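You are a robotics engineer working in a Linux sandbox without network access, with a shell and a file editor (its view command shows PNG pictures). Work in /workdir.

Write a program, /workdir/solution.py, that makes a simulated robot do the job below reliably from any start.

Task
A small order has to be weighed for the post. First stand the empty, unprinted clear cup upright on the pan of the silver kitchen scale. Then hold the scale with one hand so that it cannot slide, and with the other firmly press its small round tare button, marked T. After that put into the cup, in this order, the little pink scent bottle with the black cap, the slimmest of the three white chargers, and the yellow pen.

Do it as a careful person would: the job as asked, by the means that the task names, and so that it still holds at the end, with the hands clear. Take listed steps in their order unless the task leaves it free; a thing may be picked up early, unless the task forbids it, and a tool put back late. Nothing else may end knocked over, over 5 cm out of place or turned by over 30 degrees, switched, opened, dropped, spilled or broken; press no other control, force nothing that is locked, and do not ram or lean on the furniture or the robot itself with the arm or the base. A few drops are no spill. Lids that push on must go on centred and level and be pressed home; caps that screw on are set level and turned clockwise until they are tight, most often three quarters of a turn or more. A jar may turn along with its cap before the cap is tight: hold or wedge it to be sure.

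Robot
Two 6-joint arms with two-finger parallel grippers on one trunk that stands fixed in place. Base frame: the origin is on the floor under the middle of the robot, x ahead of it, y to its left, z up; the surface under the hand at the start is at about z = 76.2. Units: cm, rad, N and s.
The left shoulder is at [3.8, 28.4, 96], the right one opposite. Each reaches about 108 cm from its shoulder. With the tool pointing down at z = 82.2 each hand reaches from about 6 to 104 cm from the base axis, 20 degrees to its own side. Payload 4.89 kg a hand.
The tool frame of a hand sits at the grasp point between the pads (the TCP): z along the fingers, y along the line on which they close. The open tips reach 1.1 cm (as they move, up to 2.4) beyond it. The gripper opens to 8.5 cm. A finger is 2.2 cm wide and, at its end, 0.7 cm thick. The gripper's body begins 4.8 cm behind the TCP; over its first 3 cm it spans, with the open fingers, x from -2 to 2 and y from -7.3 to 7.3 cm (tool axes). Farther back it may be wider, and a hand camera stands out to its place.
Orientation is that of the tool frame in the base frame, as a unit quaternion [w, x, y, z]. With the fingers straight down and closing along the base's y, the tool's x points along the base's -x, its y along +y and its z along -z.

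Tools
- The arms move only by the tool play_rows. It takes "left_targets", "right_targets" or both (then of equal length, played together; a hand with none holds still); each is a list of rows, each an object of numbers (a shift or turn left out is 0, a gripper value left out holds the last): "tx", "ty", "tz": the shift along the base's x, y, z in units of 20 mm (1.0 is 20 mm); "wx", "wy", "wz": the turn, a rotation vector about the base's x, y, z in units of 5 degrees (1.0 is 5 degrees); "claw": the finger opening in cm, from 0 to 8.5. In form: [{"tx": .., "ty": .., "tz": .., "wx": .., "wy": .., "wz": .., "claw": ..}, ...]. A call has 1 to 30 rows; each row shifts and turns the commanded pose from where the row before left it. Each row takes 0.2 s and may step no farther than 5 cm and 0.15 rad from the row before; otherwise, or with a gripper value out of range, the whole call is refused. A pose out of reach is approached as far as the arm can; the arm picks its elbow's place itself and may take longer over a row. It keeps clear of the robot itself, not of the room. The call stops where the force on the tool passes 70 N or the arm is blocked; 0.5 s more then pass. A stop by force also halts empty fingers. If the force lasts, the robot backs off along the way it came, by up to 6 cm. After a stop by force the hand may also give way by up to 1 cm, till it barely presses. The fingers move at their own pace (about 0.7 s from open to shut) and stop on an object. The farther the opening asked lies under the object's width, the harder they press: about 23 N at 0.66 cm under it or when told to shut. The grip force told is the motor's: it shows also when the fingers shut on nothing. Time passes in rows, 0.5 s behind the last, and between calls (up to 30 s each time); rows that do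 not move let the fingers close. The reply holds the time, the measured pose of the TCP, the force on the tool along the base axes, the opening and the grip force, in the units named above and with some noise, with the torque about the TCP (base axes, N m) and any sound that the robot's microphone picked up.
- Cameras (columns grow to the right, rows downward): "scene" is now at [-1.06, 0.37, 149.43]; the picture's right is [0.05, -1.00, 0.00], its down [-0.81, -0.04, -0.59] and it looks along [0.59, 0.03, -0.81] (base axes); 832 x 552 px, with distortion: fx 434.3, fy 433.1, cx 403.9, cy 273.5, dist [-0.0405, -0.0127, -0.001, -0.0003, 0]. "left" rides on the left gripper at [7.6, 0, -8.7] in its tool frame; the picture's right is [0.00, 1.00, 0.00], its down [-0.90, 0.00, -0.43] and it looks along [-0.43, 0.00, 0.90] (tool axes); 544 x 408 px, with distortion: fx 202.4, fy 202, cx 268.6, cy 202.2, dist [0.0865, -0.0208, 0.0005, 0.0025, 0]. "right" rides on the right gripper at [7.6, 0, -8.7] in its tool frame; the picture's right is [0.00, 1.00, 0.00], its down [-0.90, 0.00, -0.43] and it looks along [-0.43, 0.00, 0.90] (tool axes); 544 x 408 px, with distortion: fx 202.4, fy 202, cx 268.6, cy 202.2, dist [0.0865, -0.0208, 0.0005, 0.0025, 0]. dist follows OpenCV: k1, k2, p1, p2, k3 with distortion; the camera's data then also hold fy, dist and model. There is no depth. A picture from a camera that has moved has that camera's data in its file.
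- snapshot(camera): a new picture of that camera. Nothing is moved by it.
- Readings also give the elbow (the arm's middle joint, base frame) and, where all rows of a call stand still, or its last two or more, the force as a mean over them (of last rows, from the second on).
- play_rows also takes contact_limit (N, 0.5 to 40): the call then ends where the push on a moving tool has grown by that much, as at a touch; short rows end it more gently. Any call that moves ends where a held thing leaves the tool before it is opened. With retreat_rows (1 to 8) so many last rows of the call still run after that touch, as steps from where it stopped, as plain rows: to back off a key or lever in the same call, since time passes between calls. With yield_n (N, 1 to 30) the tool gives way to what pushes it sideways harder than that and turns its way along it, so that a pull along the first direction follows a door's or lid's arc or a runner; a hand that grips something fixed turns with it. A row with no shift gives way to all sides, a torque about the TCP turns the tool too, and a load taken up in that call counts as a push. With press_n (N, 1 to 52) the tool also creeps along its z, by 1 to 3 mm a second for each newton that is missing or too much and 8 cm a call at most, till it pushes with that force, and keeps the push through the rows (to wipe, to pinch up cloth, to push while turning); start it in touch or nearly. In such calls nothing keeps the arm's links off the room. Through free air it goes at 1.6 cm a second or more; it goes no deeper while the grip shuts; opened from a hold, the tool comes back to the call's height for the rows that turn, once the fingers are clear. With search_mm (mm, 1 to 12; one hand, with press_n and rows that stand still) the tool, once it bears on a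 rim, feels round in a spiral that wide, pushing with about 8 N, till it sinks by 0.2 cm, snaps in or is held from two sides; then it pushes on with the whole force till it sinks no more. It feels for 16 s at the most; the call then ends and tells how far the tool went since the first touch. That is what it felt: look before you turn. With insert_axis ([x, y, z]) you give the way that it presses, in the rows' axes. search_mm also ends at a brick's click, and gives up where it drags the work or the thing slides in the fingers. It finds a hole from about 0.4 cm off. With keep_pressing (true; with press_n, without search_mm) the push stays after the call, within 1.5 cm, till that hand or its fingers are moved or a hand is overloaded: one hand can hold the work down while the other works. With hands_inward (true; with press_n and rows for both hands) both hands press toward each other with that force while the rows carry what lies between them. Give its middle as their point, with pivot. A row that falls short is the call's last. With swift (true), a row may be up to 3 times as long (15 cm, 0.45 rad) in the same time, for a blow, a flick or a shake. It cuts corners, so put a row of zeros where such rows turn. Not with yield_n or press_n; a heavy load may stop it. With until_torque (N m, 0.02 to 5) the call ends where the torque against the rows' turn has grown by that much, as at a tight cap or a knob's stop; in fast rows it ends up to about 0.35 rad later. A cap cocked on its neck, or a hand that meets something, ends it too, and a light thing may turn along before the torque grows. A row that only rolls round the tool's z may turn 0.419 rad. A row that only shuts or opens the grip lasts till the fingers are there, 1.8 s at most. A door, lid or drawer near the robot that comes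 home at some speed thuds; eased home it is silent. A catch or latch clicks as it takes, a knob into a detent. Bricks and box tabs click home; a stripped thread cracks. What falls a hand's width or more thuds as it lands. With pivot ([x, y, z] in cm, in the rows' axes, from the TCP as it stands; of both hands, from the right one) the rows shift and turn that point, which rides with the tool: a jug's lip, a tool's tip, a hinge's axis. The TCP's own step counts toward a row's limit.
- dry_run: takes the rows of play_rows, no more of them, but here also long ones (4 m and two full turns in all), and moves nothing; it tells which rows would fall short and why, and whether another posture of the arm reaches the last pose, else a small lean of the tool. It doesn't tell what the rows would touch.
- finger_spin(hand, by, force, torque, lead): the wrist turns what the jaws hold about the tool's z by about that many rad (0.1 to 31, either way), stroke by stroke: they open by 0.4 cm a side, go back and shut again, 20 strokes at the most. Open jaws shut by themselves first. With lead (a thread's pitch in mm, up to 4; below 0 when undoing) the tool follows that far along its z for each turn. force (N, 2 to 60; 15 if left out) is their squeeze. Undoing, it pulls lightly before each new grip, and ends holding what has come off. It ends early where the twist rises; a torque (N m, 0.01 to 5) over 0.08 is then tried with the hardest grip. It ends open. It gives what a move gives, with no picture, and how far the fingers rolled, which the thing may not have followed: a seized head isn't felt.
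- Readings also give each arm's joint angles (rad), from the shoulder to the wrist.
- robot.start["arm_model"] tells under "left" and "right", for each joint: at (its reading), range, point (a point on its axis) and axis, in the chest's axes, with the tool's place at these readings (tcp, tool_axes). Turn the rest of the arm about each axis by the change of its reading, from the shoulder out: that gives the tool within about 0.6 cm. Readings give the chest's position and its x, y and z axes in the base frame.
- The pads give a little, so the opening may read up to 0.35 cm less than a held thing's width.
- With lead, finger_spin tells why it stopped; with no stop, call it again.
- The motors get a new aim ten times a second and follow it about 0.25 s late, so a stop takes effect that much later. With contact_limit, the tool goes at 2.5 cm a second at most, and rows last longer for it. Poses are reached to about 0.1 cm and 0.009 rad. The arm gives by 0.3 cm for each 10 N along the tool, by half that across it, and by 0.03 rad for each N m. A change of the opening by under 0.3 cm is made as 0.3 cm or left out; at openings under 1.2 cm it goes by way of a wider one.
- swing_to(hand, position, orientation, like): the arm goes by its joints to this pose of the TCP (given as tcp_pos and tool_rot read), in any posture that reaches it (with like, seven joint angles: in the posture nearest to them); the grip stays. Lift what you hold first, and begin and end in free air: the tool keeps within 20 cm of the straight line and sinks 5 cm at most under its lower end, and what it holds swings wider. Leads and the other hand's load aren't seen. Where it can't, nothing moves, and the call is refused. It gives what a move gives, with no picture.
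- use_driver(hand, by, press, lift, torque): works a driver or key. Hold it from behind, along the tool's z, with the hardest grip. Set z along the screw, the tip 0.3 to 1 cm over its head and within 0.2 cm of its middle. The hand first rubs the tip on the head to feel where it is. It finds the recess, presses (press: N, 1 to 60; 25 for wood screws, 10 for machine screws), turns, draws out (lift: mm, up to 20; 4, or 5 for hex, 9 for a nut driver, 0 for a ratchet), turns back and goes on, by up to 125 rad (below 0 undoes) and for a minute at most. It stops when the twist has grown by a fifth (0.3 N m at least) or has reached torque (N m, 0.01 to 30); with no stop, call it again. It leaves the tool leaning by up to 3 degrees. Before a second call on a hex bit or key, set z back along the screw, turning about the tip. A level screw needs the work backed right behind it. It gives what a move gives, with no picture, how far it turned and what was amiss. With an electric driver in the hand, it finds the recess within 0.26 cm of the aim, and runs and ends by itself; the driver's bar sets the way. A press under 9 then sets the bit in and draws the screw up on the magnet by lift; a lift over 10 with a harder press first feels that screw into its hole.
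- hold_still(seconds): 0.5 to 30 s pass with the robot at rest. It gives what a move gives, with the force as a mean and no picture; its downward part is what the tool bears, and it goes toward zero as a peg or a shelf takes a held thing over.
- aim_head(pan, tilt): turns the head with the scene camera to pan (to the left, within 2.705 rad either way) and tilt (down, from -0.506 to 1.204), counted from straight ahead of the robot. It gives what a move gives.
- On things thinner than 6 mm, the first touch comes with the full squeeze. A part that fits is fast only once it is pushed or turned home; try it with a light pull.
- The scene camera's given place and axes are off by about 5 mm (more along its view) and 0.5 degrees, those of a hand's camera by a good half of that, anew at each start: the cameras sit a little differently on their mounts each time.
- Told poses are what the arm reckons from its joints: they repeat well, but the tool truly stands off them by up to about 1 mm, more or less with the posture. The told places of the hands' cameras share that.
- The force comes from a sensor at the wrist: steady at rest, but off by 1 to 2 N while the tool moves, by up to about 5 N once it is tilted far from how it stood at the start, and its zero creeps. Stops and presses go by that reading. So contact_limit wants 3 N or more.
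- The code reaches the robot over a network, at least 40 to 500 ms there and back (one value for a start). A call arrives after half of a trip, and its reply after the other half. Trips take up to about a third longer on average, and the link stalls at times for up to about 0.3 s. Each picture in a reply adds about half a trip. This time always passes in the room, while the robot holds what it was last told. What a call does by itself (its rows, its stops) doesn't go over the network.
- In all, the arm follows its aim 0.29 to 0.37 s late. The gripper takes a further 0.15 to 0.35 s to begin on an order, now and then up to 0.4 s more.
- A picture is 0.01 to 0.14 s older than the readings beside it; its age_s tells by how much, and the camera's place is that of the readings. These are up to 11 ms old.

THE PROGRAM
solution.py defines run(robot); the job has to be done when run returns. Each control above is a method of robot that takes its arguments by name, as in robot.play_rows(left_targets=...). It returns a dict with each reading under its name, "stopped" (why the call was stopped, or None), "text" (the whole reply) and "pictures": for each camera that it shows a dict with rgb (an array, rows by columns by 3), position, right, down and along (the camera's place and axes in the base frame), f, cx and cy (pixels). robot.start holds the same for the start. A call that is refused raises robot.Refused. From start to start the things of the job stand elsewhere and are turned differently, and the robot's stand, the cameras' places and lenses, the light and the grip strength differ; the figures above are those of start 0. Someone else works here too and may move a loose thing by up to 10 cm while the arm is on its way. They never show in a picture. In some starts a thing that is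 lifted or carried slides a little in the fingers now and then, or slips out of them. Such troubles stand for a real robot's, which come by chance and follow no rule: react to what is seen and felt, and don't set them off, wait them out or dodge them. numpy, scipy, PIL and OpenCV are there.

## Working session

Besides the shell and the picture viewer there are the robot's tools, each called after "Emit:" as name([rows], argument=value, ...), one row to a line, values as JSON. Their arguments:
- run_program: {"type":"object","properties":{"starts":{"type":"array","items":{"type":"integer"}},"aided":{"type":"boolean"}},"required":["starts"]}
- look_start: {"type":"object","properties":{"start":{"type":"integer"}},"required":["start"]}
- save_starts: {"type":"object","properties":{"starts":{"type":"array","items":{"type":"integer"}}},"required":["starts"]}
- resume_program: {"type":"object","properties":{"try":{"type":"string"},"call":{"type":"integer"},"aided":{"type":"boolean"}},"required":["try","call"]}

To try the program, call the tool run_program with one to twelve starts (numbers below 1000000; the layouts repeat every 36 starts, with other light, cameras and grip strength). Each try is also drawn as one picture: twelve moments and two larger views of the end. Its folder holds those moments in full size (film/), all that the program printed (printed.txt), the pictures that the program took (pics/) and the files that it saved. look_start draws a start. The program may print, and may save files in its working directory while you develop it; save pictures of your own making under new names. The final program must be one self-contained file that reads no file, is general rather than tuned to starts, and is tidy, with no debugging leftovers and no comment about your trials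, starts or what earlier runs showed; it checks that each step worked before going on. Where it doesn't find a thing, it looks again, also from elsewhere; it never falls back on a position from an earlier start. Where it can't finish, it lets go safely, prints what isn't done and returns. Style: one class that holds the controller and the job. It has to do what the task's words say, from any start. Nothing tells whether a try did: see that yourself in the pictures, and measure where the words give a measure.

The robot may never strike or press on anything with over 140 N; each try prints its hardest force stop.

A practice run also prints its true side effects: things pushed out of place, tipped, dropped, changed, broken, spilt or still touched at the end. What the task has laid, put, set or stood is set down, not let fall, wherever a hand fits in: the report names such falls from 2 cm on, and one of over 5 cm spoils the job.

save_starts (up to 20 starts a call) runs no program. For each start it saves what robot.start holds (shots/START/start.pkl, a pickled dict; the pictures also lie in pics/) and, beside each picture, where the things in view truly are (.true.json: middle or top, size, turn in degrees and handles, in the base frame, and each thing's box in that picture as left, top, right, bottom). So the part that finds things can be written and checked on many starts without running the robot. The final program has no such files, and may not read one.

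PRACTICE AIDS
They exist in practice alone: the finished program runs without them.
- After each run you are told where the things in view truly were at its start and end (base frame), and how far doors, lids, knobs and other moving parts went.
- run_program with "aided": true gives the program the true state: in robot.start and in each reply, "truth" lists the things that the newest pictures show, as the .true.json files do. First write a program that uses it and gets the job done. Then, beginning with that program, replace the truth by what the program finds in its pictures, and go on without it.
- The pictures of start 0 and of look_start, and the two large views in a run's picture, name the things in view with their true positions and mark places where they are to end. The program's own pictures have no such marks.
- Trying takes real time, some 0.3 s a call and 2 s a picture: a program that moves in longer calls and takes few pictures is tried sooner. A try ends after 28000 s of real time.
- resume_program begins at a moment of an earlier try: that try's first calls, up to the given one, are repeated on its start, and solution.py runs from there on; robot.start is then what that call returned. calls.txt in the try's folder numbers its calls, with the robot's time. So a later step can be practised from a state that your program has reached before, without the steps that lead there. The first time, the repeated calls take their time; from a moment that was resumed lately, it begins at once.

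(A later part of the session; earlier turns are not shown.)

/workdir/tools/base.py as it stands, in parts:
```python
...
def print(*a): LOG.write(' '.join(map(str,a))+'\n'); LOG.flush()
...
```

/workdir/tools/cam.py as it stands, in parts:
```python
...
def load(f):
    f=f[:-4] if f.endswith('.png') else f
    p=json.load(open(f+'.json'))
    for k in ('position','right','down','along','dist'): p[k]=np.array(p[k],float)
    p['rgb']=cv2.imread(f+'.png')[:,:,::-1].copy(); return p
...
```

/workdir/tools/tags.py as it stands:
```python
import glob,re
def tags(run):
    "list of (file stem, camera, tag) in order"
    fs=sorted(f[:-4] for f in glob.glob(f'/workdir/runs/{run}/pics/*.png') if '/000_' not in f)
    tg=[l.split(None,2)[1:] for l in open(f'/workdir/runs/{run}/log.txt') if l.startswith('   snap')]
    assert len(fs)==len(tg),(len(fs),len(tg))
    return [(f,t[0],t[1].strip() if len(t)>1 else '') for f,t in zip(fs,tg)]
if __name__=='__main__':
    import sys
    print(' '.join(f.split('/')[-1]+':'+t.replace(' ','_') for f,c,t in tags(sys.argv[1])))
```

```bash
cd /workdir && sed -n 880,1353p job.py
```

```text
    def darkness(self, views):
        """For each square cm of the work area, how deep it lies in the part at the back where all views show
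        only black at the height of a hand. Tall black things, which stereo misses, stand there."""
        cells = self.grid(*WORK_AREA, 1.0, [TABLE + 17])[:, :, 0]
        doubt = 0
        for view in views:
            pixels = self.project(view, cells)
            doubt += self.sample(view.usable, pixels) * (0.8 - self.sample(self.colour(view, "dark"), pixels))
        dark = (cv2.GaussianBlur(np.float32(doubt <= 0), (0, 0), 2) > 0.5) & (cells[..., 0] > 55)
        return np.float32(ndimage.distance_transform_edt(dark))

    def route(self, start, goal):
        """The point to go by so that a load stays over bare table as far as may be, and away from the table's edge."""
        cells = self.grid(*WORK_AREA, 1.0, [TABLE])[:, :, 0]
        bare = np.maximum(self.bare_table(), self.over_scale(cells))
        void = (1 - bare) * (cKDTree(np.vstack(self.clouds)[:, :2]).query(cells[..., :2])[0] > 2.5)
        risk = cv2.GaussianBlur(1 - bare, (0, 0), 5)**2 + 8 * cv2.GaussianBlur(void, (0, 0), 7)

        def cost(via):
            legs = [np.linspace(end[:2], via[:2], 20) - WORK_AREA[0] for end in (start, goal)]
            return sum(self.apart(leg[0], leg[-1]) * (0.15 + self.sample(risk, leg[:, ::-1]).mean()) for leg in legs)

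        middle = (start + goal) / 2
        return min(self.grid(middle - 21, middle + 22, 3, [0]).reshape(-1, 3), key=cost).astype(float)

    def carry(self, position, axes, lowest):
        """Take the load over a position, turning it on the way; it stays above the lowest height.
        The cup, which topples easily, goes slowly and close to the table."""
        hand = self.load.hand
        step, margin = (1.2, 1.7) if self.load.name == CUP else (3.0, 2.2)
        start, start_axes = self.pose(hand)
        via = self.route(start, position)
        heights = np.maximum(cv2.dilate(self.load.heights, self.disc(9)) + margin, lowest)
        balls = np.vstack([self.hand_balls(self.load.width), self.load.balls])

        def height_for(first, last):
            poses = self.path(hand, *((np.r_[place[:2], start[2]], turn) for place, turn in (first, last)), 2.0)
            swept = np.vstack([self.placed(balls, *pose) for pose in poses])
            index = np.clip(swept[:, :2] - WORK_AREA[0], 0, np.array(heights.shape) - 1).round().astype(int)
            return start[2] + max(0, (heights[tuple(index.T)] + swept[:, 3] - swept[:, 2]).max())

        first = height_for((start, start_axes), (via, start_axes))
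        last = max(position[2], height_for((via, start_axes), (position, axes)))
        if not self.arm(hand, np.r_[via[:2], max(first, last)], start_axes).fits:
            via, last = start, max(position[2], height_for((start, start_axes), (position, axes)))
            first = last
        self.rise(hand, first)
        self.move(hand, np.r_[via[:2], max(first, last)], step=step)
        self.move(hand, np.r_[position[:2], last], axes, step=step)

    def take_up(self, name, hand, width, balls):
        """Note that a hand holds a thing, and how the thing lies in it."""
        position, axes = self.pose(hand)
        balls = np.c_[(balls[:, :3] - position) @ axes, balls[:, 3]]
        self.load = Record(name=name, hand=hand, width=width, balls=balls, heights=self.height_map(name, 1.0))
        self.trail[name] = [self.known[name].centre]
        if name in ITEMS:
            del self.known[name]

    def unload(self):
        """Note that the load has left the fingers, and where."""
        load, self.load = self.load, None
        self.trail[load.name].insert(0, self.pose(load.hand)[0] * [1, 1, 0] + (TABLE + 2) * UP)

    def let_go(self, extra, lift):
        hand, width = self.load.hand, self.load.width
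        self.unload()
        opening = self.grip(hand, width + extra)
        # Fingers that stay short of the opening are jammed in the cup's mouth, and would take the cup along.
        if opening < width + extra - 0.08:
            self.grip(hand, opening - 0.35)
        self.move(hand, self.pose(hand)[0] + lift * UP, step=1.5)

    # ---------------------------------------------------------------- the cup

    def plan_cup_grasp(self, hand):
        """Where to pinch the cup's wall, counted from the middle of its rim, and the tool's axes."""
        rim, goal = self.known[CUP].centre, self.on_scale(PAN) + CUP_HEIGHT * UP
        options = []
        for bearing, side, tilt in itertools.product(range(0, 360, 15), (90, -90), (0, 15, 30)):
            axes = self.turn(self.level(bearing + 90), 6.5) @ self.facing(bearing + side, tilt)
            offset = (CUP_MOUTH - 0.1) * self.level(bearing) - UP
            legs = [(hand, place + offset, axes) for place in (rim + 15 * UP, rim, goal, goal + 15 * UP)]
            arms = [self.arm(*leg) for leg in legs]
            if all(arm.fits for arm in arms):
                cramped = sum(max(0, 30 - (place + offset)[0]) for place in (rim, goal))
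                cost = sum(abs(arm.twist) for arm in arms) / 2 + tilt / 5 + cramped / 4
                options.append(Record(cost=cost, offset=offset, axes=axes, legs=legs, claw=4.0))
        return self.first_feasible(options)

    def stand_cup(self):
        """Take the cup by its wall and stand it on the middle of the pan."""
        self.clouds = []
        self.seek(SCALE)
        self.seek(CUP)
        if self.cup_is_on_pan(2.5):
            return
        hand = self.hand_for(self.known[CUP].centre, self.on_scale(PAN))
        self.park(OTHER[hand])
        grasp = self.plan_cup_grasp(hand)
        offset, axes = grasp.offset, grasp.axes
        self.travel(hand, self.known[CUP].centre + offset + 6 * UP, axes, 4.0)
        if self.track(CUP, self.look(hand)) > 1.5:
            raise RuntimeError("the cup has moved")
        rim = self.known[CUP].centre
        self.move(hand, rim + offset + 4.5 * UP)
        if self.feel(hand, rim + offset) > 0.6 or self.track(CUP, self.look(hand)) > 0.7:
            raise RuntimeError("the cup's wall is not between the fingers")
        width = self.grip(hand, 0)
        if not 0.1 < width < 1.1:
            self.grip(hand, 4.0)
            raise RuntimeError("the fingers did not shut on the cup's wall")
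        self.take_up(CUP, hand, width, np.array([[*(rim - (CUP_HEIGHT - 3.4) * UP), 3.4], [*rim, CUP_RIM]]))

        lift = SCALE_TOP + CUP_HEIGHT + 2
        self.carry(np.r_[self.on_scale(PAN)[:2], lift] + offset, axes, TABLE + 2.5)
        for _ in range(4):
            view = self.look(hand)
            if self.track(SCALE, view) == np.inf and self.track(SCALE, self.look("scene")) == np.inf:
                raise RuntimeError("the scale is not where it was")
            above = np.r_[self.on_scale(PAN)[:2], lift] + offset
            near = self.apart(above, self.pose(hand)[0]) < 0.8
            self.move(hand, above, step=2.0)
            if near:
                break
        self.feel(hand, above - 2.7 * UP, step=0.5, force=3)
        self.let_go(2.6, 7)
        self.known[CUP].centre = self.on_scale(PAN) + CUP_HEIGHT * UP
        self.clouds = []
        self.inspect()
        if not self.cup_is_on_pan(2.5):
            raise RuntimeError("the cup does not stand in the middle of the pan")

    # ---------------------------------------------------------------- taring

    def touch_position(self, place, axes):
        """Where the TCP is when the lowest edge of the shut fingers touches a place on the scale."""
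        return self.on_scale(place) - axes @ [-np.sign(axes[2, 0]), 0, self.tip(0)]

    def touch_options(self, hand, place):
        """Ways to lay the finger tips on a place, with the hand's body high enough to clear what lies about."""
        rim = self.known[CUP].centre
        for heading, tilt in itertools.product(range(0, 360, 20), (5, 15, 24, -15, -25, -33)):
            axes = self.facing(heading, tilt)
            position = self.touch_position(place, axes)
            above = np.r_[position[:2], rim[2] + 6.5]
            legs = [(hand, station, axes) for station in (above, position - UP)]
            arms = [self.arm(*leg) for leg in legs]
            if all(arm.fits for arm in arms):
                balls = self.limb_balls(hand, position, axes)
                to_cup = np.hypot(np.maximum(self.apart(balls, rim) - CUP_RIM, 0), np.maximum(balls[:, 2] - rim[2], 0))
                to_trunk = np.hypot(*np.maximum(balls[:, [0, 2]] - TRUNK_EDGE, 0).T)
                room = (np.minimum(to_cup, to_trunk) - balls[:, 3]).min()
                if room > 1.8:
                    ease = min(room, 5) - 0.4 * abs(arms[1].twist) - 0.5 * (tilt < 0) - 0.05 * abs(tilt)
                    yield Record(hand=hand, place=place, above=above, axes=axes, legs=legs, balls=balls, ease=ease)

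    def plan_tare(self):
        """How one hand holds the scale by its corner while the other presses, clear of the cup and each other."""
        def merit(holder, presser, balls):
            gaps = cdist(holder.balls[:, :3], balls[:, :3]) - holder.balls[:, 3:] - balls[:, 3]
            return np.interp(gaps.min(), (-10, 4, 8), (-40, 4, 8)) + holder.ease + presser.ease

        def way_in(touch):
            poses = self.path(touch.hand, self.parking(touch.hand), (touch.above, touch.axes), 6.0)[-8:]
            lowered = [touch.balls + [0, 0, lift, 0] for lift in (0, 4, 8, 12)]
            return np.vstack(lowered + [self.limb_balls(touch.hand, *pose) for pose in poses])

        pairs = [pair for hand in SIDE for pair in itertools.product(self.touch_options(hand, CORNER),
                                                                     self.touch_options(OTHER[hand], BUTTON))]
        pairs.sort(key=lambda pair: -merit(*pair, pair[1].balls))
        return self.first_feasible(Record(cost=-merit(holder, presser, way_in(presser)), holder=holder, presser=presser,
                                          legs=holder.legs + presser.legs, claw=0) for holder, presser in pairs[:300])

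    def press(self, touch, force, **options):
        """Come down on a place on the scale, and press on it."""
        self.move(touch.hand, touch.above, touch.axes, 0)
        self.move(touch.hand, self.touch_position(touch.place, touch.axes) + 8 * UP, step=2.0)
        if self.track(SCALE, self.look(touch.hand)) > 1.5:
            raise RuntimeError("the scale has moved")
        position = self.touch_position(touch.place, touch.axes)
        self.move(touch.hand, position + 1.5 * UP, step=2.0)
        if not 0.4 < self.feel(touch.hand, position - UP, step=0.4) < 1.5:
            raise RuntimeError("the scale was not felt where it was seen")
        self.play(touch.hand, [{}] * 8, press_n=force, insert_axis=[0, 0, -1], **options)

    def tare(self):
        """Hold the scale down with one hand, press the button with the other, and read the display."""
        views = self.inspect()
        if not self.cup_is_on_pan(3.5):
            self.stand_cup()
            views = self.inspect()
        if self.untared is None:
            self.untared = self.read_display(views)
        self.park(*SIDE)
        plan = self.plan_tare()
        holder, presser = plan.holder, plan.presser
        try:
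            self.press(holder, 14, keep_pressing=True)
            if self.state[holder.hand + "_wrist_force"][2] < 8:
                raise RuntimeError("the scale is not held down")
            self.press(presser, 22)
        finally:
            for touch in (presser, holder):
                self.rise(touch.hand, touch.above[2])
                self.move(touch.hand, *self.parking(touch.hand))
        self.reading = self.read_display(self.inspect())
        if not self.shows_zero(self.reading):
            raise RuntimeError("the display does not show zero")

    # ---------------------------------------------------------------- the items

    def rod_grasps(self, name):
        """Grasps on a round thing; the best are near its top and slanted, to let it down into the cup endwise."""
        item, found = ITEMS[name], self.known[name]
        for (sign, end), (rank, inset) in itertools.product(zip((-1, 1), item.ends), enumerate(item.insets)):
            along = sign * found.axes[:, 2]
            spot = found.centre + end * found.axes[:, 2] - inset * along
            level = self.unit(np.cross(UP, along) + [0, 1e-6, 0])
            for roll, slant, way in itertools.product(range(0, 360, 12), (0, 20, 35, 50, 62, 80), (-1, 1)):
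                across = self.turn(along, roll) @ level
                axes = self.frame(self.turn(across, way * slant) @ -along, across)
                for exit in [along] if along[2] > 0.7 else [UP, -axes[:, 2]]:
                    yield Record(spot=spot, axes=axes, depth=0.7, width=2 * item.radius, claw=2 * item.radius + 1.9,
                                 exit=exit, cost=(slant / 60)**2 + 0.5 * (sign < 0) + 1.5 * rank)

    def block_grasps(self, name):
        """Grasps on any two opposite faces of the charger, or from its back to its prongs."""
        item, found = ITEMS[name], self.known[name]
        middle = found.centre + np.mean(item.ends) * found.axes[:, 2]
        sizes = [2 * half for half in PARTS[name][0][:2]] + [np.ptp(item.ends)]
        for side, sign, tilt in itertools.product(range(3), (-1, 1), (0, 15, -15, 30, -30)):
            across = sign * found.axes[:, side]
            if abs(across[2]) < 0.3:
                across = self.unit(across * [1, 1, 0])
            down = self.turn(across, tilt) @ self.unit(across[2] * across - UP)
            yield Record(spot=middle if side == 2 else found.centre, axes=self.frame(down, across), depth=0.6,
                         width=sizes[side], claw=sizes[side] + 1.1, exit=UP, cost=abs(tilt) / 15 + (side == 2))

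    def plan_grasp(self, name, hand):
        """The grasp with the most room round the hand, and if may be one from which the cup can be filled."""
        found, room, options = self.known[name], self.clearance(name), []
        darkness = self.darkness([*self.album, self.scene, *found.views])
        for grasp in self.block_grasps(name) if name == CHARGER else self.rod_grasps(name):
            axes = grasp.axes
            if axes[2, 2] > -0.62 or abs(axes[2, 1]) > 0.6:
                continue
            grasp.position = grasp.spot + (grasp.depth - self.tip(grasp.width)) * axes[:, 2]
            shut = self.placed(self.hand_balls(grasp.width), grasp.position, axes)
            too_low = max(0, TABLE + 0.25 - (shut[:, 2] - shut[:, 3]).min())
            grasp.position = grasp.position + too_low * UP
            clear = np.r_[(grasp.position + 13 * grasp.exit)[:2], CRUISE]
            arms = [self.arm(hand, position, axes) for position in (grasp.position, clear)]
            if too_low > 1.0 or not all(arm.fits for arm in arms):
                continue
            balls = self.hand_balls(grasp.claw)
            margin = np.interp(balls[:, 2], (-6, -1, 1.5), (2.5, 0.7, 0.25))
            stations = [grasp.position + lift * grasp.exit for lift in (0, 3, 7, 12)]
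            gaps = np.min([room(self.placed(balls, station, axes)) for station in stations], 0)
            shortfall = np.maximum(margin - gaps, 0) / np.sqrt(margin + 0.5)
            grasp.cost += 3 * shortfall.max()**2 + 0.3 * (shortfall**2).sum() + too_low + 0.1 * abs(arms[0].twist)
            wrist = np.array(arms[0].joints[1:])[:, 1::-1] - WORK_AREA[0, ::-1]
            grasp.cost += (self.sample(darkness, wrist).max() / 3)**2
            grasp.cost += sum(4 for other in self.failed_grasps if np.linalg.norm(other.spot - grasp.spot) < 1
                              and abs(other.axes[:, 1] @ axes[:, 1]) > 0.9)
            options.append(grasp)
        options = sorted(options, key=lambda option: option.cost)[:12]
        own = self.placed(self.item_balls(name), found.centre, found.axes)
        for grasp in options:
            held = np.c_[(own[:, :3] - grasp.position) @ grasp.axes, own[:, 3]]
            grasp.cost += 0 if self.releases(name, hand, held, grasp.width) else 3
            grasp.legs = [(hand, grasp.position + lift * grasp.exit, grasp.axes) for lift in (12, 0)]
        return self.first_feasible(options)

    def releases(self, name, hand, held, width):
        """Poses, counted from the rim's middle, that take a held item as deep as can be into a free part of the cup."""
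        balls = np.vstack([self.hand_balls(width + 0.8) * [1, 1, 1, 1.6] + [0, 0, 0, 0.3], held + [0, 0, 0, 0.25]])
        spots = np.vstack([np.zeros(3), *(r * self.level(np.arange(0, 360, 30)) for r in (0.8, 1.5, 2.1))])
        taken = np.array(self.spots_in_cup or [np.zeros(3)])
        crowding = -np.minimum(self.apart(spots[:, None], taken).min(1), 3 if self.spots_in_cup else 1.5)
        floor, options = CUP_FLOOR - CUP_HEIGHT, []
        for heading, tilt in itertools.product(range(0, 360, 15), range(-40, 41, 5)):
            axes = self.facing(heading, tilt)
            turned, item = self.placed(balls, 0, axes), self.placed(held, 0, axes)
            steepness = abs(self.unit(item[-1, :3] - item[0, :3])[2])
            if name != CHARGER and steepness < 0.85:
                continue
            lowest = item[item[:, 2].argmin()]
            shifts = spots - (item[:, :3].mean(0) if name == CHARGER else lowest[:3]) * [1, 1, 0]
            out, radius = np.hypot(*np.moveaxis(turned[:, :2] + shifts[:, None, :2], -1, 0)), turned[:, 3]
            in_cone = floor * np.minimum((CUP_MOUTH - out - radius) / (CUP_MOUTH - CUP_FOOT), 1)
            on_rim = np.sqrt(np.maximum(radius**2 - np.maximum(abs(out - CUP_MOUTH - 0.15) - 0.15, 0)**2, 0))
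            bounds = np.where(out + radius < CUP_MOUTH, in_cone, np.where(out - radius < CUP_RIM, on_rim, floor))
            shifts[:, 2] = (np.maximum(bounds, floor + radius - 0.25) - turned[:, 2]).max(1)
            falls = shifts[:, 2] + lowest[2] - lowest[3] - floor
            costs = falls + 1.2 * crowding + 30 * (1 - steepness) * (name != CHARGER) + 0.03 * abs(tilt)
            overhangs = (out + radius > CUP_MOUTH)[:, -len(held):][:, item[:, 2] < lowest[2] + 3].any(1)
            costs[overhangs | (falls > 4.9) & (name != CHARGER)] = np.inf
            best = costs.argmin()
            legs = [(hand, self.known[CUP].centre + shifts[best] + lift * UP, axes) for lift in (18, 0)]
            arms = [self.arm(*leg) for leg in legs]
            if costs[best] < np.inf and all(arm.fits for arm in arms):
                options.append(Record(cost=costs[best] + 0.5 * abs(arms[1].twist), legs=legs, claw=width, axes=axes,
                                      offset=shifts[best], spot=spots[best], fall=falls[best],
                                      entry=-floor - falls[best]))
        return options

    def close_in(self, name, hand, grasp):
        """Come down on an item, with a last look on the way, and shut the fingers on it; gives their opening."""
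        def demand(condition, trouble):
            if not condition:
                self.failed_grasps.append(grasp)
                raise RuntimeError(trouble)

        found = self.known[name]
        demand(self.feel(hand, grasp.position + 4.5 * grasp.exit, force=6) < 1, f"something is above the {name}")
        view = self.look(hand)
        closer = self.fit(name, [view, *found.views], found.centre, found.axes, (0.1, 0))
        if self.match([view], self.shape(name), closer.centre, closer.axes, 0.15) < 0.28:
            raise RuntimeError(f"the {name} has moved")
        self.known[name] = closer
        position = grasp.position + (closer.centre - found.centre) * [1, 1, 0]
        self.feel(hand, position + 3.5 * grasp.exit, force=6)
        # The charger is low, so the fingers feel their way on down to what it lies on.
        further = 0.7 * (name == CHARGER)
        demand(self.feel(hand, position - further * grasp.exit) < 1.2, f"something is in the way at the {name}")
        if self.state["stopped"]:
            self.move(hand, self.pose(hand)[0] + (0.1 + 0.35 * further) * grasp.exit)
        width = self.grip(hand, 0)
        if abs(width - grasp.width) > 0.55:
            self.grip(hand, grasp.claw)
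        demand(abs(width - grasp.width) <= 0.55, f"the fingers did not shut on the {name}")
        return width

    def pick(self, name):
        """Find an item, grasp it and lift it clear of its place."""
        self.scene = self.overview()
        found = self.seek(name)
        hand = found.views[0].camera
        tall = self.height_map(name, 1.0)[self.apart(self.grid(*WORK_AREA, 1.0, [0])[:, :, 0], found.centre) < 17].max()
        if tall < CRUISE - 15:
            # Seen along its length, an item is not hidden by a wall beside it.
            skew = (self.bearing(found.axes[:, 2]) - self.bearing(found.centre - self.shoulder(hand)) + 90) % 180 - 90
            views = self.look_round(hand, found.centre, SIDE[hand] * np.clip(skew, -40, 40), max(tall + 9, TABLE + 20))
            closer = self.detect(name, views, found.centre, 3)[0] if views else found
            if closer.score < 0.85 * FAIR[name]:
                raise RuntimeError(f"the {name} has moved")
            closer.views = views or found.views
            found = self.known[name] = closer
        grasp = self.plan_grasp(name, hand)
        self.travel(hand, grasp.position + 12 * grasp.exit, grasp.axes, grasp.claw)
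        try:
            width = self.close_in(name, hand, grasp)
        except RuntimeError:
            self.move(hand, grasp.position + 12 * grasp.exit, step=1.5)
            raise
        found = self.known[name]
        self.take_up(name, hand, width, self.placed(self.item_balls(name), found.centre, found.axes))
        self.move(hand, self.pose(hand)[0] + (13 if name == PEN and grasp.exit[2] < 1 else 4) * grasp.exit, step=1.5)

    def bring_over_cup(self, above, axes):
        """Carry the load to a place counted from the rim's middle, by way of a look at the cup past the fingers."""
        hand, back = self.load.hand, self.unit(axes[:, 0] * [1, 1, 0])
        for shift in range(0, 16, 3):
            across, _, ahead = -(above - shift * back) @ axes - HAND_CAMERA
            if across > -0.4 * ahead:
                break
        for _ in range(4):
            self.carry(self.known[CUP].centre + above, axes, TABLE + 10)
            self.drive(hand, self.known[CUP].centre + above - shift * back, step=2.0)
            moved = self.track(CUP, self.look(hand))
            if moved < 1.5:
                self.move(hand, self.known[CUP].centre + above, axes, step=2.0)
                return
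            if moved == np.inf and self.track(CUP, self.look("scene")) == np.inf:
                break
        raise RuntimeError("the cup is not where it was")

    def put_in_cup(self):
        """Lower the load into the cup and let go; where it meets something on the way, another spot is tried."""
        load, hand = self.load, self.load.hand
        for attempt in range(5):
            plan = self.first_feasible(self.releases(load.name, hand, load.balls, load.width))
            above = plan.offset + (plan.entry + 3) * UP
            self.bring_over_cup(above, plan.axes)
            short = self.feel(hand, self.known[CUP].centre + plan.offset - 0.2 * UP * (plan.fall < 0.1), force=3)
            self.spots_in_cup.append(plan.spot)
            deep = short < 0.6 or plan.fall + short < min(3.3 + 0.6 * attempt, 4.5)
            if deep or (attempt >= 3 and short < plan.entry - 1):
                self.let_go(0.8, max(6, plan.entry - 4))
                return
            self.move(hand, self.known[CUP].centre + above, step=1.5)
        raise RuntimeError(f"the {load.name} does not go into the cup")

    def has_arrived(self, name):
        """Whether the scale has taken on weight, and the item does not lie beside the cup."""
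        views = self.inspect()
        reading = self.read_display(views)
        if not self.differ(reading, self.reading):
            return False
        for found in self.detect(name, views, self.known[SCALE].centre, 11):
            wall = np.interp(found.centre[2] - SCALE_TOP, (0, CUP_HEIGHT), (CUP_FOOT + 0.7, CUP_RIM + 1.5))
            if found.score >= 0.85 * FAIR[name] and self.apart(found.centre, self.known[CUP].centre) > wall:
                self.known[name] = found
                return False
        self.reading = reading
        return True

    def add(self, name):
        """Put an item into the cup, unless it has already slipped into it."""
        lost_near_cup = self.trail[name] and self.apart(self.trail[name][0], self.known[CUP].centre) < 20
        if lost_near_cup and self.has_arrived(name):
            return
        self.pick(name)
        self.put_in_cup()
        if not self.has_arrived(name):
            raise RuntimeError(f"the {name} is not in the cup")
        if not self.cup_is_on_pan(4.0):
            self.stand_cup()

    # ---------------------------------------------------------------- the whole job

    def set_down(self):
        """Put the load on a patch of bare table near by, or else straight down."""
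        hand = self.load.hand
        position, axes = self.pose(hand)
        cells = self.grid(*WORK_AREA, 1.0, [TABLE])[:, :, 0]
        costs = 0.005 * self.apart(cells, position) - cv2.GaussianBlur(self.bare_table(), (0, 0), 6)
        spots = cells.reshape(-1, 3)[np.argsort(costs + self.over_scale(cells), axis=None)]
        spots = spots[::5] - (axes @ self.load.balls[:, :3].mean(0)) * [1, 1, 0]
        with suppress(StopIteration, RuntimeError):
            spot = next(spot for spot in spots if all(self.arm(hand, spot + z * UP, axes).fits for z in (5, 25)))
            self.carry(spot + 12 * UP, axes, TABLE + 4)
        if self.load:
            self.feel(hand, np.r_[self.pose(hand)[0][:2], TABLE], force=3)
            self.let_go(2.0, 6)

    def stand_down(self):
        """Let go of a load safely, and take both hands out of the way."""
        with suppress(*self.troubles):
            if self.load:
                self.set_down()
        for hand in sorted(SIDE, key=lambda name: -self.pose(name)[0][2]):
            with suppress(*self.troubles):
                self.rise(hand, CRUISE)
                for _ in range(8):
                    if self.drive(hand, *self.parking(hand)) < 1.5:
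                        break

    def accomplish(self, title, step):
        """Try a step until it has worked; tells whether it did."""
        for _ in range(TRIES):
            try:
                step()
                return True
            except self.troubles as trouble:
                print(f"Could not yet {title}: {trouble}.")
                self.stand_down()
                if isinstance(trouble, LookupError):
                    break
        return False

    def work(self):
        steps = [("look the table over", self.survey), ("stand the cup on the scale", self.stand_cup),
                 ("tare the scale", self.tare), *((f"put the {name} into the cup", partial(self.add, name))
                                                  for name in ORDER)]
        while steps and self.accomplish(*steps[0]):
            del steps[0]
        self.accomplish("draw the hands back", partial(self.park, *SIDE))
        print("Not done: " + "; ".join(title for title, _ in steps) + "." if steps else "The order is weighed.")


def run(robot):
    Weighing(robot).work()
```

```bash
cd /workdir && cat tools/ed.py && cat dev/t38.py && cat dev/off.py && cat dev/logged.py && cat tools/sum.py | head -60 && ls runs | tail -30
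```

```text
class Ed:
    def __init__(s,f='/workdir/job.py'): s.f=f; s.s=open(f).read()
    def rep(s,a,b):
        assert s.s.count(a)==1,(s.s.count(a),a); s.s=s.s.replace(a,b)
    def span(s,a,b,new):
        assert s.s.count(a)==1,(s.s.count(a),a); i=s.s.index(a); j=s.s.index(b,i+len(a)); s.s=s.s[:i]+new+s.s[j:]
    def method(s,name,new):
        "replace a whole method"
        import re
        m=re.search(r'(    @staticmethod\n)?    def %s\(.*?\n\n(?=    (def |@|# ---)|\n?def run)'%name,s.s,re.S); assert m,name
        s.s=s.s[:m.start()]+(new.strip('\n')+'\n\n' if new else '')+s.s[m.end():]
    def save(s): open(s.f,'w').write(s.s); compile(s.s,s.f,'exec')
from off import *
J=new('036_start466'); I=J.idx('survey')
J.album=[J.v(n) for n in I[:12] if J.snaps[n]['camera']!='scene']
fit=J.fit
def f(name,views,c,a,sl,g=1.0):
    r=fit(name,views,c,a,sl,g)
    if sl==(0.4,0): print('  rough',c,'->',r.centre,'%.2f %.2f'%(r.score,r.merit))
    return r
J.fit=f
t=time.time(); print([(round(x.score,2),x.centre) for x in J.detect(CHARGER,J.album)],time.time()-t)
import sys; sys.path[:0]=['/workdir','/workdir/tools','/workdir/dev']
import pickle, time, json, glob, re
import numpy as np, cv2
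import job
from job import *
import cam
from tags import tags
from data import T, RUNS
np.set_printoptions(precision=2, suppress=True, linewidth=200)
class Fake:
    class Refused(Exception): pass
    def __init__(s, start): s.start=pickle.load(open(f'/workdir/shots/{start%36}/start.pkl','rb'))
def view(J,f,w=8.5):
    c=f.split('_')[-1]
    J.state=dict(J.state,left_opening=w,right_opening=w); v=J.develop(c,cam.load(f)); v.file=f
    if c=='scene': J.balance('scene',[v])
    return v
def old(run):
    s=int(run.split('start')[1]); J=Weighing(Fake(s)); M=pickle.load(open('/workdir/dev/mounts.pkl','rb'))
    J.tags=tags(run)
    for h in SIDE:
        J.mount[h]=M[run,h]; V=[view(J,f) for f,c,t in J.tags if c==h and t=='survey']; J.balance(h,V); J.album+=V
    J.scene=[view(J,f) for f,c,t in J.tags if c=='scene' and t=='survey'][0]
    J.get=lambda tag,w=8.5:[view(J,f,w) for f,c,t in J.tags if t.startswith(tag)]
    t=J.t=T(s)
    J.known[SCALE]=Record(centre=np.r_[t['scale'][:2],78],axes=J.turn(UP,t['yaw']))
    J.known[CUP]=Record(centre=J.on_scale(PAN)+CUP_HEIGHT*UP,axes=np.eye(3))
    return J
def want(t,name):
    lv=Weighing.level
    return {BOTTLE:(t['bottle'],UP),PEN:(t['pen']+5.4*t['axis'],t['axis']),CHARGER:(t['charger']+.8*lv(t['desk']),-lv(t['desk']))}[name]
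def describe(J,g):
    z=g.axes[:,2]; y=g.axes[:,1]
    return 'pos %s z %s y %s w %.1f+%.1f cost %.2f'%(g.position,z,y,g.width,g.claw,g.cost)
def drawmap(J,name,g=None,h=12,k=7):
    cell=.35; H=J.height_map(name,cell); c=J.known[name].centre
    i,j=((c[:2]-h-WORK_AREA[0])/cell).astype(int); n=int(2*h/cell); o=WORK_AREA[0]+np.array([i,j])*cell
    M=np.full((n,n),TABLE); B=H[i:i+n,j:j+n]; M[:B.shape[0],:B.shape[1]]=B
    im=cv2.applyColorMap(np.clip((M-c[2]+8)/20*255,0,255).astype(np.uint8),cv2.COLORMAP_TURBO); im[M<=TABLE+.01]=0
    im=cv2.resize(im[::-1,::-1],None,fx=k,fy=k,interpolation=cv2.INTER_NEAREST)
    px=lambda p:(int((n-.5-(p[1]-o[1])/cell)*k),int((n-.5-(p[0]-o[0])/cell)*k))
    for b in J.placed(J.item_balls(name),c,J.known[name].axes): cv2.circle(im,px(b),int(b[3]/cell*k),(160,160,160),1)
    if g:
        room=J.clearance(name); B=J.placed(J.hand_balls(g.claw),g.position,g.axes)
        for b,r in zip(B,room(B)):
            if b[3]<3: cv2.circle(im,px(b),int(b[3]/cell*k),(255,255,255) if r>.3 else (255,0,255),1)
        cv2.putText(im,'%.2f'%g.cost,(5,20),0,.6,(255,255,255),2)
    return im
def new(run):
    "job with the calibration of a logged run; J.v(n) gives snapshot n"
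    s=int(run.split('start')[1]); J=Weighing(Fake(s)); D=pickle.load(open(f'/workdir/runs/{run}/snaps.pkl','rb'))
    J.mount.update(D['mount']); J.gain.update(D['gain']); J.snaps=D['snaps']; J.inks=D['inks']
    fs=sorted(f[:-4] for f in glob.glob(f'/workdir/runs/{run}/pics/*.png') if '/000_' not in f); assert len(fs)==len(J.snaps)
    J.files=fs; J.v=lambda n:view(J,fs[n],J.snaps[n]['w'] or 0)
    J.idx=lambda *words:[n for n,p in enumerate(J.snaps) if all(w in p['tag']+' '+p['camera'] for w in words)]
    def at(n): J.known={k:Record(centre=c,axes=a,score=1) for k,(c,a) in J.snaps[n]['known'].items()}
    J.at=at
    try: J.t=T(s%36)
    except Exception: J.t=None
    return J
def overlay(J,name,v,f,h=40,k=4):
    u=J.project(v,f.centre[None])[0]; x0,y0=int(u[0])-h,int(u[1])-h
    im=np.clip((v.rgb*J.gain[v.camera]/5.5),0,1)**.7*255
    im=cv2.copyMakeBorder(im.astype(np.uint8)[...,::-1],400,400,400,400,0)[y0+400:y0+400+2*h,x0+400:x0+400+2*h]
    if im.shape[:2]!=(2*h,2*h): return np.zeros((2*h*k,2*h*k,3),np.uint8)
    im=cv2.resize(im,None,fx=k,fy=k,interpolation=cv2.INTER_CUBIC)
    for pts,*_ in J.shape(name):
        p=(J.project(v,pts@f.axes.T+f.centre)-[x0,y0]+.5)*k
        cv2.polylines(im,[cv2.convexHull(p.astype(np.int32))],True,(0,255,0))
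    cv2.putText(im,'%.2f'%f.score,(4,16),0,.55,(0,255,255),2); return im


# ======== practice only ========
import pickle, sys, traceback, time
LOG = open('log.txt', 'w')
def fmt(x):
    if isinstance(x, (np.ndarray, np.floating, float)): return str(np.round(np.asarray(x, float), 2).tolist()).replace(', ', ' ')
    return str(x)
def log(*a):
    LOG.write(' '.join(map(fmt, a)) + '\n'); LOG.flush()
TRUE = {'plain clear cup': CUP, 'kitchen scale': SCALE, BOTTLE: BOTTLE, CHARGER: CHARGER, PEN: PEN}
class Logged(Weighing):
    def __init__(s, robot):
        super().__init__(robot); s.T = {}; s.dup = set(); s.snaps = []; s.note(robot.start); s.inks = []
    def note(s, o):
        L = o.get('truth') or []
        for t in L:
            n = t['name']; c = np.array(t.get('centre', t.get('top')), float)
            if n in ('gum packet', 'brown crisp bag', 'new flat bag') or sum(u['name'] == n for u in L) > 1: s.dup.add(n)
            if n in s.dup: continue
            if n in s.T and np.linalg.norm(c - s.T[n]['c']) > 0.3 and n != 'black scent cap':
                log('      TRUTH', n, s.T[n]['c'], '->', c, t.get('yaw'), t.get('tilt'))
            s.T[n] = dict(t, c=c)
    def stack(s):
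        f = sys._getframe(2); out = []
        while f and f.f_code.co_name != 'accomplish':
            if f.f_code.co_name not in out: out.append(f.f_code.co_name)
            f = f.f_back
        return '/'.join(out[::-1])
    def look(s, camera):
        o = s.robot.snapshot(camera=camera); tag = s.stack(); log('   snap', camera, tag, len(s.snaps)); s.note(o)
        s.snaps.append(dict(camera=camera, tag=tag, w=s.state.get(camera + '_opening'), truth=dict(s.T), known={k: (v.centre, v.axes) for k, v in s.known.items()}))
        v = s.develop(camera, o['pictures'][camera]); v.n = len(s.snaps) - 1
        return v
    def calibrate(s, camera, views):
        super().calibrate(camera, views); log('mount', camera, s.mount[camera] * [1, 1, 1, 57, 57, 57])
    def drive(s, hand, position, *a, **k):
        try: return super().drive(hand, position, *a, **k)
        finally:
            e = np.linalg.norm(s.pose(hand)[0] - position); st = s.state['stopped']
            log('go', hand[0], np.asarray(position, float), s.pose(hand)[1][:, 2], 'e%.2f' % e, 'F', np.array(s.state[hand + '_wrist_force']), 'w', s.state[hand + '_opening'], 't', s.state['time_s'], 'touch' if st and 'as much as' in st else st or '')
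    def grip(s, hand, opening):
        w = super().grip(hand, opening); log('grip', hand, opening, w, s.state[hand + '_grip_force'], s.state[hand + '_wrist_force']); return w
    def detect(s, name, views, *a, **k):
        F = super().detect(name, views, *a, **k)
        log('DETECT', name, len(views), ' | '.join('%.2f %s %s' % (f.score, fmt(f.centre), fmt(f.axes[:, 0 if name == SCALE else 2]) if name != CUP else '') for f in F)); return F
    def track(s, name, view):
        m = super().track(name, view); log('TRACK', name, float(m), s.known[name].score, s.known[name].centre); return m
    def plan_grasp(s, name, hand):
        g = super().plan_grasp(name, hand); f = s.known[name]
        log('GRASP', name, f.score, f.centre, f.axes[:, 2], '->', g.position, 'z', g.axes[:, 2], 'y', g.axes[:, 1], 'w', g.width, 'cost', g.cost); return g
    def first_feasible(s, options):
        r = super().first_feasible(options)
        if hasattr(r, 'fall'): log('RELEASE', r.offset, 'z', r.axes[:, 2], 'spot', r.spot[:2], 'fall', r.fall)
        else: log('PLAN cost', r.cost)
        return r
    def can_go(s, legs, claw):
        ok = super().can_go(legs, claw)
        if not ok: log('NOGO', legs[-1][0], legs[-1][1], legs[-1][2][:, 2])
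        return ok
    def play(s, hand, rows, **k):
        r = super().play(hand, rows, **k)
        if 'press_n' in k: log('PRESS', hand, k['press_n'], s.pose(hand)[0], np.array(s.state['left_wrist_force']), np.array(s.state['right_wrist_force']), s.state['stopped'])
        return r
    def match(s, views, shape, centre, axes, slack=0.0):
        m = super().match(views, shape, centre, axes, slack)
        if sys._getframe(1).f_code.co_name in ('pick', 'close_in'): log('HOVER', m, centre)
        return m
    def read_display(s, views):
        R = super().read_display(views); s.inks.append(R)
        log('DISPLAY', len(R), 'max', max(i.max() for i in R), 'width', np.array([np.ptp(np.nonzero(i.max(1) > 0.5 * i.max())[0]) / 20 for i in R]), 'diff', min(s.mismatch(a, b) for a in R for b in (s.reading or s.untared)) if s.untared else ''); return R
    def accomplish(s, title, step):
        def logged():
            log('STEP', title)
            try: step()
            except Exception as e:
                log('TROUBLE', repr(e)); raise
        return super().accomplish(title, logged)
    def work(s):
        try: super().work()
        except Exception: log(traceback.format_exc()); print(traceback.format_exc()[-500:])
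        finally:
            log('END t', s.state['time_s'], 'cpu', time.process_time())
            pickle.dump(dict(snaps=s.snaps, mount=s.mount, gain=s.gain, inks=s.inks), open('snaps.pkl', 'wb'))

def run(robot):
    Logged(robot).work()
import sys,glob,re
for r in sorted(glob.glob('/workdir/runs/%s_*'%sys.argv[1])):
    L=open(r+'/log.txt').read().split('\n')
    print('==',r.split('_')[-1],L[-2][:60])
    for l in L:
        if re.match(r'TROUBLE|NOGO|Traceback|\w*Error',l) or (len(sys.argv)>2 and re.match(sys.argv[2],l)): print('   ',l[:190])
025_start1137
025_start1138
025_start1139
025_start1140
025_start1141
025_start1205
026_start1205
027_start117
027_start158
027_start203
027_start262
027_start319
027_start388
027_start41
027_start466
027_start53
027_start575
028_start319
029_start319
030_start319
031_start319
032_start319
033_start319
034_start575
035_start575
036_start319
036_start388
036_start466
037_start319
038_start319
```

```bash
cd /workdir && python - <<'E'
import json,glob
f=sorted(glob.glob('shots/0/pics/*true.json')+glob.glob('shots/0/*true.json'))
print(f)
for g in f:
    d=json.load(open(g))
    it=d if isinstance(d,list) else d.get('things',d)
    for t in it:
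        s=json.dumps(t)
        if 'charg' in s: print(s[:260])
    break
E
```

```text
['shots/0/pics/000_left.true.json', 'shots/0/pics/000_right.true.json', 'shots/0/pics/000_scene.true.json']
{"name": "slim white charger", "centre": [59.7, 29.1, 79.6], "size": [6.0, 2.6, 2.0], "yaw": 180.0, "tilt": 0, "foot_top_z": [78.6, 80.6], "box": [300, 168, 314, 195]}
{"name": "small white charger", "centre": [59.3, 20.4, 80.5], "size": [5.8, 3.4, 2.6], "yaw": 80.0, "tilt": 0, "foot_top_z": [79.2, 81.8], "box": [253, 171, 282, 191]}
{"name": "big white charger", "centre": [66.5, 25.8, 81.2], "size": [6.6, 4.4, 3.0], "yaw": -149.0, "tilt": 0, "foot_top_z": [79.7, 82.8], "box": [280, 199, 307, 228]}
```

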